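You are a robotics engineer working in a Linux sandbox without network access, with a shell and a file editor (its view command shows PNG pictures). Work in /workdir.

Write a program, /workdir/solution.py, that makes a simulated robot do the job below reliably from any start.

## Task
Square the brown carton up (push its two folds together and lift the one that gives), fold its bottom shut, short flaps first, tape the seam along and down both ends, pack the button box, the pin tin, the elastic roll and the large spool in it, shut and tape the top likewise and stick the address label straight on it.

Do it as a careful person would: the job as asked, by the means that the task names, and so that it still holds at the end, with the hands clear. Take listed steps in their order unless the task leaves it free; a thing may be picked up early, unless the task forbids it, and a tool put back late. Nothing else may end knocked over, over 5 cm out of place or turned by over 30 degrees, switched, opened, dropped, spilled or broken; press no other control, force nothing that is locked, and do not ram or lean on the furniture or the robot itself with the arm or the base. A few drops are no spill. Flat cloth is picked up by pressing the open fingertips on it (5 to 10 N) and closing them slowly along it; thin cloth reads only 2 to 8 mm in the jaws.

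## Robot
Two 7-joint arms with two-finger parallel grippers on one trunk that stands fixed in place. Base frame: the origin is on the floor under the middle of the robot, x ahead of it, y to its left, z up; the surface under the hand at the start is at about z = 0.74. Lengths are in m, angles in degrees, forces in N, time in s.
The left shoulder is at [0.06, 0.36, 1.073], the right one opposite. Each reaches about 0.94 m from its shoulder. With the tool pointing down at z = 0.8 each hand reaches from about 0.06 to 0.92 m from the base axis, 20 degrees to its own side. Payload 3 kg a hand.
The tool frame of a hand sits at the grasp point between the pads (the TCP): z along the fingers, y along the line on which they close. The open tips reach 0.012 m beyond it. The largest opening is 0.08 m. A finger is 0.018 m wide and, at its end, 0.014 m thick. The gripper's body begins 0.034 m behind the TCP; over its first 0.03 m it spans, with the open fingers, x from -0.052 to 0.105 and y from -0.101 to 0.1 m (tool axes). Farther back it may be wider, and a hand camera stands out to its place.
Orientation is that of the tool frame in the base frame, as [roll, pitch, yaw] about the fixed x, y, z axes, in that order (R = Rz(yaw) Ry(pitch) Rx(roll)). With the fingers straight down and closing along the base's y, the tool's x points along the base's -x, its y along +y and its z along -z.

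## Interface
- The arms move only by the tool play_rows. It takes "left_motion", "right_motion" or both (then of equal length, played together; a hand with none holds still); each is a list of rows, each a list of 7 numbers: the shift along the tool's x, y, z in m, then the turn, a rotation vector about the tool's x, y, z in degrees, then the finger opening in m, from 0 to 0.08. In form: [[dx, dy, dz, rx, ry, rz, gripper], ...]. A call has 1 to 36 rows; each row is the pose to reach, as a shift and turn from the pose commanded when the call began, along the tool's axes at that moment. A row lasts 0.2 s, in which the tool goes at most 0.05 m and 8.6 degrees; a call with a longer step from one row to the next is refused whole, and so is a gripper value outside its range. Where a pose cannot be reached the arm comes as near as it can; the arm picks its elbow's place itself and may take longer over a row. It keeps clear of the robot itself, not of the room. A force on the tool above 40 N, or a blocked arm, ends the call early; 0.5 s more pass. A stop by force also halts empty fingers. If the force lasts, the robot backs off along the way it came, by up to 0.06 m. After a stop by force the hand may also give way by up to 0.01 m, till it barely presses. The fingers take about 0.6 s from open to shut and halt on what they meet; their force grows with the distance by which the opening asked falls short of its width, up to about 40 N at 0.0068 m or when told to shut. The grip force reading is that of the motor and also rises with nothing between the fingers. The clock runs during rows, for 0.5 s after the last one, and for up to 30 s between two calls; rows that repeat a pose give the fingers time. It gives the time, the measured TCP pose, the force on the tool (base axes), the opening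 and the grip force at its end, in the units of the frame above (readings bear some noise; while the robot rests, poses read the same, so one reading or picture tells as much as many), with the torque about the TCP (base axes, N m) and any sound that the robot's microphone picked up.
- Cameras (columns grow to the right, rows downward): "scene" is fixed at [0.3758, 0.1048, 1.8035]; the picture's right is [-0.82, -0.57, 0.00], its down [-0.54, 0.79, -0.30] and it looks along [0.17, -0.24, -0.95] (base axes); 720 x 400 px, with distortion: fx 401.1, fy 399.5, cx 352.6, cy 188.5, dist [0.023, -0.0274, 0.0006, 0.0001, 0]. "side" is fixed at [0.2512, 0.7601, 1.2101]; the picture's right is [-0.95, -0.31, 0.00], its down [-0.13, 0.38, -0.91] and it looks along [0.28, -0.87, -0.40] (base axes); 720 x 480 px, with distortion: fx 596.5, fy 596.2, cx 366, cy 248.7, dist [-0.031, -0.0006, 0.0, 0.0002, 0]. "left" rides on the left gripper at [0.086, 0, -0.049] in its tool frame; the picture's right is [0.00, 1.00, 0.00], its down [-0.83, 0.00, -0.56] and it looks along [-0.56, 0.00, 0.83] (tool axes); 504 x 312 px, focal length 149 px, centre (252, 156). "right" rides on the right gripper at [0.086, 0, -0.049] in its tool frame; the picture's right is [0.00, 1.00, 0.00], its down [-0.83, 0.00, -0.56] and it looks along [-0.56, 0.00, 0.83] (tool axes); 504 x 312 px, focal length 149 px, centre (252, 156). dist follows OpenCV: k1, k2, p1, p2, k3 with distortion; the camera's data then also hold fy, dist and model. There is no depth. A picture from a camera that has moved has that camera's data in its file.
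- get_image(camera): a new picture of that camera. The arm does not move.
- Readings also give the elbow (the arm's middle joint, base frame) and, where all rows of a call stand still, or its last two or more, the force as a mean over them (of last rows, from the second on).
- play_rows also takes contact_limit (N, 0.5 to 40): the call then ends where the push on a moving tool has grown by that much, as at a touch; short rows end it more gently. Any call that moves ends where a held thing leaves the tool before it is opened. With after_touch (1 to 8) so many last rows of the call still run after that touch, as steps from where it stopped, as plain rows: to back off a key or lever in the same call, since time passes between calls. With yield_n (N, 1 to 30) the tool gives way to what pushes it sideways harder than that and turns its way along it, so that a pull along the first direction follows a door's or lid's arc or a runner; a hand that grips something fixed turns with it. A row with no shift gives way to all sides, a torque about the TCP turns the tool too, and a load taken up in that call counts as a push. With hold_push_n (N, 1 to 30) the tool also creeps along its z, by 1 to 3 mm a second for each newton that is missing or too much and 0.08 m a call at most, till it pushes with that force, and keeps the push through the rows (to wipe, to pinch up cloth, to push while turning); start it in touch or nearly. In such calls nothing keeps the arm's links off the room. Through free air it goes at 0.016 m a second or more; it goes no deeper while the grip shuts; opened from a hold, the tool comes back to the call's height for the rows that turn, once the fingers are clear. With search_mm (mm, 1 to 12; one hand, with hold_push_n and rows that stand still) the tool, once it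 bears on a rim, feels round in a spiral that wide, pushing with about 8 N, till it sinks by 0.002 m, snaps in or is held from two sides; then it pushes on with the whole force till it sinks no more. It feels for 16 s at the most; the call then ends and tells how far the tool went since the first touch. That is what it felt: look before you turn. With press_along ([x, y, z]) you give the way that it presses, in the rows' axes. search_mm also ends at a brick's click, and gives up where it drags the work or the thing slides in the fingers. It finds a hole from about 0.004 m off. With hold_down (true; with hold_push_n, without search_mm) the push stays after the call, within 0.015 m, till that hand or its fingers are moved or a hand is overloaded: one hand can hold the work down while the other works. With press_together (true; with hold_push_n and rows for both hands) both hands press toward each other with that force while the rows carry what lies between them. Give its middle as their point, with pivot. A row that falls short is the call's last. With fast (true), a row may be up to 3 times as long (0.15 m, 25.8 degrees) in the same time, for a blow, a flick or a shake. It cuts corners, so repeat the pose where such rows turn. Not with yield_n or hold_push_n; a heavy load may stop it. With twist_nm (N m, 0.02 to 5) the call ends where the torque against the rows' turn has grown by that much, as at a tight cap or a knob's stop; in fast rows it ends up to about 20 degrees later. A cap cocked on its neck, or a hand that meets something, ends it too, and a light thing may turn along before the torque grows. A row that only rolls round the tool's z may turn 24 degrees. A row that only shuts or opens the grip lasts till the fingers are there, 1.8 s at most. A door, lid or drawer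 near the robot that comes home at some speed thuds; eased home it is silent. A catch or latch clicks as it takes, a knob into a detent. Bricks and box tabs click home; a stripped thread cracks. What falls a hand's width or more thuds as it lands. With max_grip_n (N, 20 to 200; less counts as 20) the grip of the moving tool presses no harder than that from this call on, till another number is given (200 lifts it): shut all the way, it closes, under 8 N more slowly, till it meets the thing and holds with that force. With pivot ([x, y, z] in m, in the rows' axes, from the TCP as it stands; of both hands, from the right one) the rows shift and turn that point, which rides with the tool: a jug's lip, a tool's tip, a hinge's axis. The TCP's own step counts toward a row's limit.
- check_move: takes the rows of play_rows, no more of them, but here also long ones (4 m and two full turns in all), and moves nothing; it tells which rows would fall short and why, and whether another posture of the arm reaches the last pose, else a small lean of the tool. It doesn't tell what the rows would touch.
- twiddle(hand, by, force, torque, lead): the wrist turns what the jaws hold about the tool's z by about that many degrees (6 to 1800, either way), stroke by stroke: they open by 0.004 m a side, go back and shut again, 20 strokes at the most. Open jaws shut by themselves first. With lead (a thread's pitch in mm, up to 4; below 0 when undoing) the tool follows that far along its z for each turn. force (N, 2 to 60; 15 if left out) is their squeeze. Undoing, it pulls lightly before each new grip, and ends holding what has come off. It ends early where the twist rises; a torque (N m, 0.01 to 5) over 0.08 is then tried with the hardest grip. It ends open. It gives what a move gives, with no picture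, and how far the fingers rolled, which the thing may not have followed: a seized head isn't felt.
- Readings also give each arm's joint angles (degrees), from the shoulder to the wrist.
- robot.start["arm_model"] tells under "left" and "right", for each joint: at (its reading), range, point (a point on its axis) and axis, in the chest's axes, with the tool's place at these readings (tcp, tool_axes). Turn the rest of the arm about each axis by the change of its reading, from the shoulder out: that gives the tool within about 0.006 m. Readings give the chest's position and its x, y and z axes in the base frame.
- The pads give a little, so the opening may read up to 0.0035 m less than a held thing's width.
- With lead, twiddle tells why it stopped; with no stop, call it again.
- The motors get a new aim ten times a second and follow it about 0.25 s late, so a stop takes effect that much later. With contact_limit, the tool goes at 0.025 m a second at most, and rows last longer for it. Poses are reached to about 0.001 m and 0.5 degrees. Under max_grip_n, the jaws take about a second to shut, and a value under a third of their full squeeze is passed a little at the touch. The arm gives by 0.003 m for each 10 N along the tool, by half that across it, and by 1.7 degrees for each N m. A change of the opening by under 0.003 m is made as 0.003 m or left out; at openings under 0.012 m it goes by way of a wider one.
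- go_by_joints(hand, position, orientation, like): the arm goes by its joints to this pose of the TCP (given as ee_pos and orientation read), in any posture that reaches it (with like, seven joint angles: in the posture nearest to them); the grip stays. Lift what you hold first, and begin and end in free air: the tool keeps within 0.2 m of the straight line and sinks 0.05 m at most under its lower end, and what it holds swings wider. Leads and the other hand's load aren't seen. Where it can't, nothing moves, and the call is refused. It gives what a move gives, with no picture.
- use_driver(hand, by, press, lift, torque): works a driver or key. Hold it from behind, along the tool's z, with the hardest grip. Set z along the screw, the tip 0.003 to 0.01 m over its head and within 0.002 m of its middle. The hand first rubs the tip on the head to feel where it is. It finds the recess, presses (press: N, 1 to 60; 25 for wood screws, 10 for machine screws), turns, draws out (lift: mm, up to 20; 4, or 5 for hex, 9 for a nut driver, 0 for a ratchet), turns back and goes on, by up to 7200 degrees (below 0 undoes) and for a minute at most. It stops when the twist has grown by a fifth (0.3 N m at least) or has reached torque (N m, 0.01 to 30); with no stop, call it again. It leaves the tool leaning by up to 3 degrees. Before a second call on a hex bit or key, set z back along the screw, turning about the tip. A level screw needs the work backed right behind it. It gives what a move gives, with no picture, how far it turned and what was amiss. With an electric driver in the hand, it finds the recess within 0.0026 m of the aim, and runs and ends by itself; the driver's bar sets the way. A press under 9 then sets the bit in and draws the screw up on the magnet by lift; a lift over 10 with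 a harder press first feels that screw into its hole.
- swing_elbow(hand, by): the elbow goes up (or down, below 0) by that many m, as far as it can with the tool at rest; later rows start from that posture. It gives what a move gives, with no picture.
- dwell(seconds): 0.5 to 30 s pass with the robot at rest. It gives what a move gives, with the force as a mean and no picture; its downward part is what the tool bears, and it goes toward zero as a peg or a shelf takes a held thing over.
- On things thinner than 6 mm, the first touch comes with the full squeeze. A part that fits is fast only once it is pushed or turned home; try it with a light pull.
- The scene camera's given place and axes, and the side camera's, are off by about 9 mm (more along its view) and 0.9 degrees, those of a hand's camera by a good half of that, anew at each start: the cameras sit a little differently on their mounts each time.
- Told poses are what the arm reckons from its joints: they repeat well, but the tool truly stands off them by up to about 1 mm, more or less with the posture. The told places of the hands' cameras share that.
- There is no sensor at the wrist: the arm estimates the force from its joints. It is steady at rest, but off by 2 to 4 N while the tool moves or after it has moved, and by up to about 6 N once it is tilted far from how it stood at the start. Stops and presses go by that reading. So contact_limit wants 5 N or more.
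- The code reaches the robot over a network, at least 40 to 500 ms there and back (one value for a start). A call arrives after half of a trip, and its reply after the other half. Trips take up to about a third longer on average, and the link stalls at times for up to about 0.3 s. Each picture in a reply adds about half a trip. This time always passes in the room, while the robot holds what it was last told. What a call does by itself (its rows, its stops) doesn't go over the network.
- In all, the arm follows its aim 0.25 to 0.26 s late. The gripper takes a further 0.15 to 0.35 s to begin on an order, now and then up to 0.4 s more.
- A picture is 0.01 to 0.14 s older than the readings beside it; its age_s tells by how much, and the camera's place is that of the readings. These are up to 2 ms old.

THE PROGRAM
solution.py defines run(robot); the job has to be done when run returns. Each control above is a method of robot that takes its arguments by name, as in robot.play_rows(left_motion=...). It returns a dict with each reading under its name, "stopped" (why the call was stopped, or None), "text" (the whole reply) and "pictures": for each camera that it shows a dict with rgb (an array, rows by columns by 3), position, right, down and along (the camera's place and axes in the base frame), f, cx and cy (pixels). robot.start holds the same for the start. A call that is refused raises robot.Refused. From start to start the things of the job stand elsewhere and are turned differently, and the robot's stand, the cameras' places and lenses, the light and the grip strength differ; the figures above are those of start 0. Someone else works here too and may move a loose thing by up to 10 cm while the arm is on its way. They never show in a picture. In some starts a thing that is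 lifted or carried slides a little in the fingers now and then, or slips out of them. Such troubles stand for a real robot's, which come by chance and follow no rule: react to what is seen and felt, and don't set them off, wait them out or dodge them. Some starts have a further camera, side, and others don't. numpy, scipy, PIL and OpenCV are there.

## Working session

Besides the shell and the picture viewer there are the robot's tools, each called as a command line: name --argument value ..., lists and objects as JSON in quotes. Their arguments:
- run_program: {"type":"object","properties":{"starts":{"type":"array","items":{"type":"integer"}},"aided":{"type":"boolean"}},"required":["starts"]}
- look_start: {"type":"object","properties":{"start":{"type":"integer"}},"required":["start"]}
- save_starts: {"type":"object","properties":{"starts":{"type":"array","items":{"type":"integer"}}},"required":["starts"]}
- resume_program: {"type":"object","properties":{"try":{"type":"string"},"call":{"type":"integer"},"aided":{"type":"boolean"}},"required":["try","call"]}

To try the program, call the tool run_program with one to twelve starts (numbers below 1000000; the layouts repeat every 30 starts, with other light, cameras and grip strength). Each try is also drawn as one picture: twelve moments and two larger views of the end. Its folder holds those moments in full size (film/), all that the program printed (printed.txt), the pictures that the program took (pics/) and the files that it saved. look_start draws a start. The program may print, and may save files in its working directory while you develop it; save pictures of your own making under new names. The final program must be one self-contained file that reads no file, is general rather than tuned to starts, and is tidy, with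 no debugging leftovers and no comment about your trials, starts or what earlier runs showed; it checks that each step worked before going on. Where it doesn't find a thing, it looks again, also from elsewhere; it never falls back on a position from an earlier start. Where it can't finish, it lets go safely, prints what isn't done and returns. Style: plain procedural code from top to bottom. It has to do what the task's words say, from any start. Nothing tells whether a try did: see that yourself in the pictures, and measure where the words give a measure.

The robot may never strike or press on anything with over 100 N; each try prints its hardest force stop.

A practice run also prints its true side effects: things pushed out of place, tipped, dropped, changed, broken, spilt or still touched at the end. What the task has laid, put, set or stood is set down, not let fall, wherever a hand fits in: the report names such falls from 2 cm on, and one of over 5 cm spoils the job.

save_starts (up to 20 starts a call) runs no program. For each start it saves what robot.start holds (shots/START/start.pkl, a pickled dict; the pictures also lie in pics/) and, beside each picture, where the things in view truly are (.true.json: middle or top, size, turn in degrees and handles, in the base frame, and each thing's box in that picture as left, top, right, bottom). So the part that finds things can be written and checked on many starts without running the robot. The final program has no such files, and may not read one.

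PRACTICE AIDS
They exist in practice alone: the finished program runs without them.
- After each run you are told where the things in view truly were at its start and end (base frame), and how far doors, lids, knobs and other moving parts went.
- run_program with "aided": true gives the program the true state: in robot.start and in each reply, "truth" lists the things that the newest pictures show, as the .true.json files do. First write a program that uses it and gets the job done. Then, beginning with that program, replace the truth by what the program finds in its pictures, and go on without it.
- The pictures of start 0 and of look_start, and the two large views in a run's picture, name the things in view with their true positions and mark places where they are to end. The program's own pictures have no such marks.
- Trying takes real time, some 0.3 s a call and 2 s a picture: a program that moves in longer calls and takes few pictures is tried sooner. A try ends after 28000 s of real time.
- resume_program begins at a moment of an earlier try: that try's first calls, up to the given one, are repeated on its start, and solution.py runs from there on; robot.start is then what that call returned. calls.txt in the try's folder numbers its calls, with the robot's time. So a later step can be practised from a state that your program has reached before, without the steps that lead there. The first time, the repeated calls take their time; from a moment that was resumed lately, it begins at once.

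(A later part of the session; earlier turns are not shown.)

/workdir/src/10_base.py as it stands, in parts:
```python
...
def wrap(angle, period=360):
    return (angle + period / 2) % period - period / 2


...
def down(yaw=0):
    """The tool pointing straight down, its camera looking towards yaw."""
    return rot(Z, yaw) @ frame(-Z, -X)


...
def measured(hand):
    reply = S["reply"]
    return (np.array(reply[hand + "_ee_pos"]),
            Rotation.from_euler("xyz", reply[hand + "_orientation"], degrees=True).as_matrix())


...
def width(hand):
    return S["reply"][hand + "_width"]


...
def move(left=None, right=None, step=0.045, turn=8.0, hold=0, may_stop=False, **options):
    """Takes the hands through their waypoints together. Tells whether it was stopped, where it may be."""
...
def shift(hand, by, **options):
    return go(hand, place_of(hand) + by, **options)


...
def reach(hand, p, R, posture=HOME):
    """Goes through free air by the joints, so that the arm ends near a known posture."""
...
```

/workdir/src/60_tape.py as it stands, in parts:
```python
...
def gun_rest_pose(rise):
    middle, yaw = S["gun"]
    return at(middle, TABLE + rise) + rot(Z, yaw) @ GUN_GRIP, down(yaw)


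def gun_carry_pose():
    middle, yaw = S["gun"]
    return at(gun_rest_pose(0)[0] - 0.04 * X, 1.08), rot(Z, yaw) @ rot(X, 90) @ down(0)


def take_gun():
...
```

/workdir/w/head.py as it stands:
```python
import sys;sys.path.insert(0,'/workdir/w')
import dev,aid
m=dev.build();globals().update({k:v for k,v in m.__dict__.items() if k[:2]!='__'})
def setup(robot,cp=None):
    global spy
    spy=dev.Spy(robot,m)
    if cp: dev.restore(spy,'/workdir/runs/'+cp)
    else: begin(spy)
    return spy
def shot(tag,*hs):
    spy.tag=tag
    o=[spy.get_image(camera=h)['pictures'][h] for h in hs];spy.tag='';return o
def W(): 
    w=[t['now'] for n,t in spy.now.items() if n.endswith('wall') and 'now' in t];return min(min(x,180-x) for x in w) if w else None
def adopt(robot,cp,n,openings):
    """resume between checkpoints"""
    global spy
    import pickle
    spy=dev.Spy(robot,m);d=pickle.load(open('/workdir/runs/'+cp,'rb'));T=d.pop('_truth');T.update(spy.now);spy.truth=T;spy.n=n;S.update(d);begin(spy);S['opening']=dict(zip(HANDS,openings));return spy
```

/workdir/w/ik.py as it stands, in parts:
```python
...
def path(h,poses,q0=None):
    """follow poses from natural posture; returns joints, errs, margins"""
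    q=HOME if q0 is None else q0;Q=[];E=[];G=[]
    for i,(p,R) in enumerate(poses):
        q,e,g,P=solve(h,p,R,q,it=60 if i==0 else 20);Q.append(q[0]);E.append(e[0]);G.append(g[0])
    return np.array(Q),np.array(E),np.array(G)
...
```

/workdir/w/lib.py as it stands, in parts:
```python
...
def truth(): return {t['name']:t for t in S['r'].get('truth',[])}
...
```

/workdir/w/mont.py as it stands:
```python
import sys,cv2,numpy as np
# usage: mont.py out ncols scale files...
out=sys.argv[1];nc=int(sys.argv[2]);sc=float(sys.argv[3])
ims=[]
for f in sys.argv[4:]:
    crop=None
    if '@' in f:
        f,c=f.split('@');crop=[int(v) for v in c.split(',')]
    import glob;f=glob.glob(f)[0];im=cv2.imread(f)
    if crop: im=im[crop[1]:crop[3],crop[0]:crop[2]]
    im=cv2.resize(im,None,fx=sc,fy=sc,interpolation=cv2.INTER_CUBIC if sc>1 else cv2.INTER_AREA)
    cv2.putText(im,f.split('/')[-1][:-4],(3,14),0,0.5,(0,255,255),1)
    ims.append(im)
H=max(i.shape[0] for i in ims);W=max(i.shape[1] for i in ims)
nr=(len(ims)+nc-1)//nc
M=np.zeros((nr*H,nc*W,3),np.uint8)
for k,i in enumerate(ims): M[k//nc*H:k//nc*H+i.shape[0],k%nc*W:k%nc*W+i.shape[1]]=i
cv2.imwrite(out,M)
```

```bash
cd /workdir; cat runs/070_start0/log.txt | cut -c1-350; python3 w/mont.py w/a.png 2 1 runs/070_start0/film/11* runs/070_start0/film/08* runs/070_start0/p*r_held.png runs/070_start0/p*l_held.png
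```

```text
#216 t=570 shut_long_flaps:393 L[ 0.6 -0.077 0.906] F[-1 0 3] w0.0 j[ 35 31 -2 107 89 42 -126] e1.30 R[ 0.613 -0.314 0.906] F[0 1 2] w0.0 j[ 3 25 -15 116 62 75 -142] e1.32  C[0.577,-0.126,0.792] 3/90 Bb=90 Bf=90 Br=90 Tb=-12 Tl=85 Tr=86 Wb=91 Wr=89
#217 t=577 shut_long_flaps:394 L[ 0.605 -0.17 0.858] F[-2 0 10] w0.0 j[ 39 45 2 91 90 36 -123] e1.24 R[ 0.608 -0.221 0.858] F[ 1 2 11] w0.0 j[ 8 29 -8 118 70 66 -143] e1.31  C[0.577,-0.126,0.792] 3/90 Bb=90 Bf=90 Br=90 Tb=90 Tf=90 Tl=90 Tr=90 Wb=91 Wr=89
#218 t=580 shut_long_flaps:395 L[ 0.599 -0.057 1.007] F[-1 -1 2] w0.0 j[ 35 19 -4 111 80 45 -115] e1.34  C[0.577,-0.126,0.793] 3/90 Bb=90 Bf=90 Br=90 Tb=90 Tf=24 Tl=90 Tr=90 Wb=91 Wr=89
#219 t=585 reach:206 L[ 0.507 -0.046 1.003] F[0 0 3] w0.0 j[ 50 11 -4 117 155 -2 28] e1.37  C[0.577,-0.126,0.793] 3/90 Bb=90 Bf=90 Br=90 Tb=90 Tf=24 Tl=90 Tr=90 Wb=91 Wr=89
#220 t=586 shut_long_flaps:397 L[ 0.511 -0.102 0.906] F[-2 0 3] w59.8 j[ 78 30 -29 111 155 8 40] e1.31  C[0.577,-0.126,0.793] 3/90 Bb=90 Bf=90 Br=90 Tb=90 Tf=24 Tl=90 Tr=90 Wb=91 Wr=89
#221 t=592 shut_long_flaps:399 L[ 0.518 -0.198 0.859] F[-2 1 20] w59.8 j[ 84 50 -32 92 147 5 62] e1.23  C[0.574,-0.13,0.792] 6/90 Bb=90 Bl=90 Tb=90 Tf=90 Tl=90 Tr=90 Wb=91 Wl=89 Wr=89
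#222 t=596 shut_long_flaps:402 R[ 0.615 -0.334 1.007] F[0 3 3] w0.0 j[ 1 16 -15 114 56 82 -133] e1.36  C[0.574,-0.13,0.792] 6/90 Bb=90 Bf=90 Bl=90 Tb=90 Tf=90 Tl=90 Tr=90 Wb=91 Wl=89
#223 t=599 reach:206 R[ 0.501 -0.332 1.05 ] F[ 0 -1 0] w0.0 j[ 1 -17 2 140 1 57 -17] e1.40  C[0.574,-0.13,0.792] 6/90 Bb=90 Bf=90 Bl=90 Tb=90 Tf=90 Tl=90 Tr=90 Wb=91 Wl=89
#224 t=601 run:8 R[ 0.501 -0.332 1.05 ] F[0 1 0] w79.6 j[ 1 -17 2 140 1 57 -17] e1.40  C[0.574,-0.13,0.792] 6/90 Bb=90 Bf=90 Bl=90 Tb=90 Tf=90 Tl=90 Tr=90 Wb=91 Wl=89
#227 t=603 reach:206 R[ 0.576 -0.544 1.018] F[ 1 -1 2] w79.6 j[-21 3 1 122 0 54 -29] e1.38  C[0.574,-0.13,0.792] 6/90 Bb=90 Bf=90 Bl=90 Tb=90 Tf=90 Tl=90 Tr=90 Wb=91 Wl=89
#228 t=604 take_gun:456 R[ 0.576 -0.543 0.87 ] F[-1 0 1] w49.6 j[-20 18 1 128 -1 34 -29] e1.35  C[0.574,-0.13,0.792] 6/90 Bf=90 Bl=90 Tb=90 Tf=90 Tl=90 Tr=90 Wb=91 Wl=89
#229 t=606 take_gun:457 R[ 0.576 -0.542 0.77 ] F[1 0 0] w49.6 j[-20 32 0 126 -1 23 -29] e1.30  C[0.574,-0.13,0.792] 6/90 Bf=90 Bl=90 Tb=90 Tf=90 Tl=90 Tr=90 Wb=91 Wl=89
#230 t=609 take_gun:458 R[ 0.576 -0.542 0.77 ] F[-1 -2 2] w21.8 j[-20 32 0 126 -1 23 -29] e1.30  C[0.574,-0.13,0.792] 6/90 Bf=90 Bl=90 Tb=90 Tf=90 Tl=90 Tr=90 Wb=91 Wl=89
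#231 t=610 take_gun:461 R[ 0.576 -0.542 0.789] F[ 0 0 -4] w21.8 j[-20 29 1 127 -1 25 -29] e1.31  C[0.574,-0.13,0.792] 6/90 Bf=90 Bl=90 Tb=90 Tf=90 Tl=90 Tr=90 Wb=91 Wl=89
#232 t=614 take_gun:462 R[ 0.536 -0.542 1.081] F[0 2 0] w21.8 j[-50 33 12 93 52 127 -45] e1.29  C[0.574,-0.13,0.792] 6/90 Bf=90 Bl=90 Tb=90 Tf=90 Tl=90 Tr=90 Wb=91 Wl=89
#233 t=617 tape_seam:500 R[ 0.597 -0.288 1.133] F[2 2 6] w0.0 j[-33 16 19 113 73 105 5] e1.36 !! heard: thud | stopped in row 10 (right hand): the held thing left the tool; the commanded pose is now the measured one C[0.571,-0.125,0.792] 8/90 Bb=90 Bf=90 Bl=90 Tb=88 Tf=87 Tl=90 Tr=90 Wb=91 Wl=89
```

View /workdir/w/a.png

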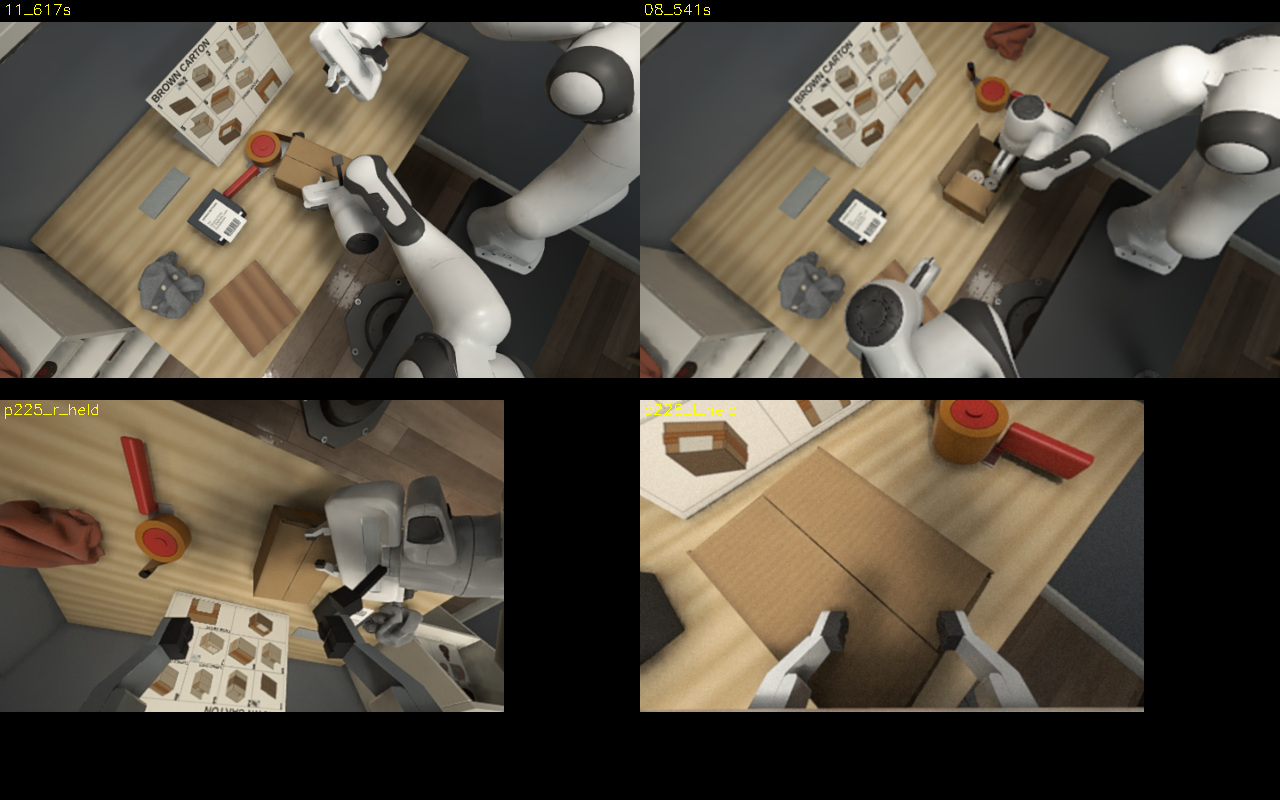

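```bash
cd /workdir; grep -l "left the tool" runs/*/log.txt runs/*/printed.txt; for f in $(grep -l "left the tool" runs/*/printed.txt | head -8); do echo "== $f"; grep -B4 -m1 "left the tool" $f | cut -c1-230; done; grep -h "left the tool" runs/*/log.txt | cut -c1-200
```

```text
runs/055_start0/log.txt
runs/056_start0/log.txt
runs/060_start0/log.txt
runs/061_start0/log.txt
runs/066_start0/log.txt
runs/068_start0/log.txt
runs/070_start0/log.txt
runs/005_start6/printed.txt
runs/038_start0/printed.txt
runs/040_start0/printed.txt
runs/055_start0/printed.txt
runs/060_start0/printed.txt
runs/061_start0/printed.txt
runs/070_start0/printed.txt
== runs/005_start6/printed.txt
t=16.2 R p=[ 0.4385 -0.5653  0.8852] err=1.5mm/0.3 F=[-0.4  0.5 -0.4] w=0.0498 j=[ -7   0 -22 151   0  29 -42]
t=17.7 R p=[ 0.4386 -0.5652  0.7646] err=1.4mm/0.2 F=[-0.9 -0.8  0.1] w=0.0498 j=[-14  23 -10 147  20  11 -56]
t=19.6 R p=[ 0.4391 -0.5652  0.7646] err=1.0mm/0.1 F=[-0.5 -1.2  0.2] w=0.0218 j=[-14  23 -10 147  20  11 -56]
t=21.0 R p=[ 0.4395 -0.5654  0.9014] err=163.6mm/0.2 F=[-0.7  0.2 -0.4] w=0.0 j=[ -5  -2 -23 150  -2  32 -40]
   !! stopped in row 4 (right hand): the held thing left the tool; the commanded pose is now the measured one ['stopped in row 4 (right hand): the held thing left the tool; the commanded pose is now the measured one']
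== runs/038_start0/printed.txt
TRUTH  C [0.597, -0.096, 0.861] yaw 179.0 tilt 90 Bb=-0 Bf=1 Bl=131 Br=73 Tb=1 Tf=-0 Tr=-0 Wb=93 Wl=87 Wr=87
t=224.5 L p=[ 0.6855 -0.1284  0.8956] err=1.7mm/0.2 F=[1.5 0.2 5.4] w=0.0306 j=[ 30  62  16  48 -15  71 -47]
TRUTH  C [0.599, -0.096, 0.861] yaw 179.0 tilt 90 Bb=-0 Bf=1 Bl=134 Br=73 Tb=1 Tf=-0 Tr=-0 Wb=92 Wl=88 Wr=88
t=226.1 L p=[ 0.6886 -0.1283  0.8953] err=1.4mm/0.2 F=[-0.2 -0.8  3. ] w=0.0214 j=[ 30  63  16  46 -15  72 -48]
   !! stopped in row 4 (left hand): the held thing left the tool; the commanded pose is now the measured one
== runs/040_start0/printed.txt
t=286.0 R p=[ 0.5646 -0.5434  0.7692] err=0.6mm/0.2 F=[0.2 0.3 2. ] w=0.0218 j=[ -3  32 -14 128  20  23 -43]
t=289.6 R p=[ 0.5639 -0.5432  1.0689] err=1.1mm/0.1 F=[-0.6 -0.1 -4.5] w=0.0218 j=[  2  -2 -22 121  -1  61 -28]
TRUTH  C [0.584, -0.099, 0.861] yaw -176.0 tilt 90 Bb=90 Bf=90 Bl=90 Br=90 Tf=0 Tr=-0 Wb=90 Wr=90 gun [0.61, -0.518, 1.068] yaw 9.0 tilt 0 h [0.52, -0.55, 1.069]
t=294.9 R p=[ 0.6507 -0.3929  1.168 ] err=36.2mm/17.9 F=[-1.1  1.5  3.3] w=0.0 j=[ -9  30 -20  82  70 124  37]
   !! heard: thud | stopped in row 21 (right hand): the held thing left the tool; the commanded pose is now the measured one
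== runs/055_start0/printed.txt
    ~~~~~~~~~~~~~~~~~~^^^^^^^^^^^^^^^^
  File "main", line 346, in crease_short_flaps
  File "main", line 164, in go
  File "main", line 156, in move
m.Trouble: stopped in row 5 (right hand): the held thing left the tool; the commanded pose is now the measured one
== runs/060_start0/printed.txt
    t=T[n];pack('left',np.array(t['centre']),t['yaw']+dy,size,h,c+off,-45 if 'roll' in n else 0 if dy==0 else -90)
           ~~~~^^^^^^^^^^^^^^^^^^^^^^^^^^^^^^^^^^^^^^^^^^^^^^^^^^^^^^^^^^^^^^^^^^^^^^^^^^^^^^^^^^^^^^^^^^^^^^^^^^^
  File "main", line 489, in pack
  File "main", line 157, in move
m.Trouble: stopped in row 14 (left hand): the held thing left the tool; the commanded pose is now the measured one
== runs/061_start0/printed.txt
    pack('left',np.array(t['centre']),t['yaw'] if py is None else py,size,h,c+off,yaw+gy,c)
    ~~~~^^^^^^^^^^^^^^^^^^^^^^^^^^^^^^^^^^^^^^^^^^^^^^^^^^^^^^^^^^^^^^^^^^^^^^^^^^^^^^^^^^^
  File "main", line 525, in pack
  File "main", line 157, in move
m.Trouble: stopped in row 14 (left hand): the held thing left the tool; the commanded pose is now the measured one
== runs/070_start0/printed.txt
    tape_seam(c,yaw,0.847);dev.show(spy);dev.checkpoint(spy,'taped')
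    ~~~~~~~~~^^^^^^^^^^^^^
  File "main", line 500, in tape_seam
  File "main", line 176, in move
m.Trouble: stopped in row 10 (right hand): the held thing left the tool; the commanded pose is now the measured one
#39 t=98 crease_short_flaps:346 R[ 0.475 -0.135 0.896] F[ 0 -1 2] w22.1 j[ 27 4 1 143 0 32 29] e1.38 !! stopped in row 5 (right hand): the held thing left the tool; the commanded pose is now the measu
#39 t=98 crease_short_flaps:346 R[ 0.475 -0.136 0.896] F[ 0 -1 1] w22.1 j[ 27 4 1 143 0 33 29] e1.38 !! stopped in row 4 (right hand): the held thing left the tool; the commanded pose is now the measu
#140 t=361 pack:489 L[0.533 0.072 1. ] F[1 1 2] w0.0 j[ 32 6 -1 122 0 52 60] e1.38 !! heard: thud | stopped in row 14 (left hand): the held thing left the tool; the commanded pose is now the measured 
#137 t=372 pack:525 L[0.547 0.013 0.986] F[-1 0 1] w29.9 j[ 42 14 -7 113 2 53 22] e1.36 !! heard: thud | stopped in row 14 (left hand): the held thing left the tool; the commanded pose is now the meas
#193 t=527 crease_short_flaps:380 R[ 0.473 -0.143 0.83 ] F[0 1 1] w29.6 j[ 16 14 10 144 -6 23 32] e1.36 !! stopped in row 4 (right hand): the held thing left the tool; the commanded pose is now the me
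#195 t=530 crease_short_flaps:380 R[ 0.468 -0.135 0.827] F[1 0 1] w17.3 j[ 22 14 6 143 -4 23 30] e1.36 !! stopped in row 4 (right hand): the held thing left the tool; the commanded pose is now the mea
#233 t=617 tape_seam:500 R[ 0.597 -0.288 1.133] F[2 2 6] w0.0 j[-33 16 19 113 73 105 5] e1.36 !! heard: thud | stopped in row 10 (right hand): the held thing left the tool; the commanded pose is now t
```

```bash
cd /workdir; cat > solution.py <<'E'
import sys;sys.path.insert(0,'/workdir/w')
from head import *
def inhand(spy,h,n):
    shot('c',h);t=spy.now.get(n);p,R=measured(h)
    return None if t is None else np.round(1000*R.T@(np.array(t['centre'])-p)).astype(int).tolist()
def run(robot):
    spy=setup(robot)
    go('right',vec(0.5,-0.45,1.1),down(0));shot('g','right');go('left',vec(0.45,0.15,1.1),down(0));shot('b','left')
    aid.gun(m,spy);o=[]
    try:
        for k in range(3):
            take_gun();t0=S['reply']['time']
            p,R=gun_carry_pose()
            move(right=[(p+vec(0.05,0.25,0.05),rot(Y,-30)@R),(p+vec(0.05,0.25,0.05),rot(Y,50)@R),(p,R)],step=0.03)
            go('right',*gun_rest_pose(0.08),step=0.02);o.append((inhand(spy,'right','red tape gun'),round(width('right'),4)))
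            go('right',*gun_rest_pose(0.012),step=0.02);go("right", *gun_rest_pose(0), step=0.003, hold=2);go("right", opening=0.05, hold=4);go("right", *gun_rest_pose(0.1))
            shot('g','right');aid.gun(m,spy)
    except Trouble as e:
        o.append((str(e)[:50],S['reply']['time'],measured('right')[0].round(2).tolist()));go('right',vec(0.5,-0.35,1.15),down(0),0.08);shot('fall','right');t=spy.truth['red tape gun'];o.append((t['centre'],t['yaw'],t['tilt']))
    print('gun',o);reach('right',vec(0.45,-0.6,1.08),down(0));o=[]
    for n,size,h in (('pin tin',0.044,0.02),('button box',0.048,0.024),('elastic roll',0.054,0.024),('large spool',0.04,0.056)):
        t=spy.truth[n];c=np.array(t['centre']);R=down(wrap(t['yaw']+45,180)-45 if n[0] in 'pb' else -45);z=0.75+h
        try:
            move(left=[(at(c,0.91),R,0.08),(at(c,z+0.05),R,size+0.024)]);go('left',at(c,z),step=0.012,hold=1);go('left',opening=0.0,hold=6,max_grip_n=20)
            shift('left',0.02*Z,step=0.006)
            move(left=[(at(c,0.93),R),(vec(0.55,-0.2,0.93),down(0)),(at(c,0.93),R),(at(c,z+0.03),R)],step=0.025);o.append(inhand(spy,'left',n))
            go('left',at(c,z),step=0.005);go('left',opening=size+0.02,hold=3);go('left',at(c,0.91))
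        except Trouble as e:
            o.append((n,str(e)[:50],S['reply']['time'],measured('left')[0].round(2).tolist()));go('left',vec(0.45,0.0,1.05),down(0),0.08);shot('fall','left');t=spy.truth[n];o.append((t['centre'],t['yaw'],t['tilt']))
    print('items',o)
    go('left',vec(0.3,0.6,1.1),aim(80,20));go('right',vec(0.3,-0.6,1.1),aim(-80,20))
E
```

```text
(no output)
```

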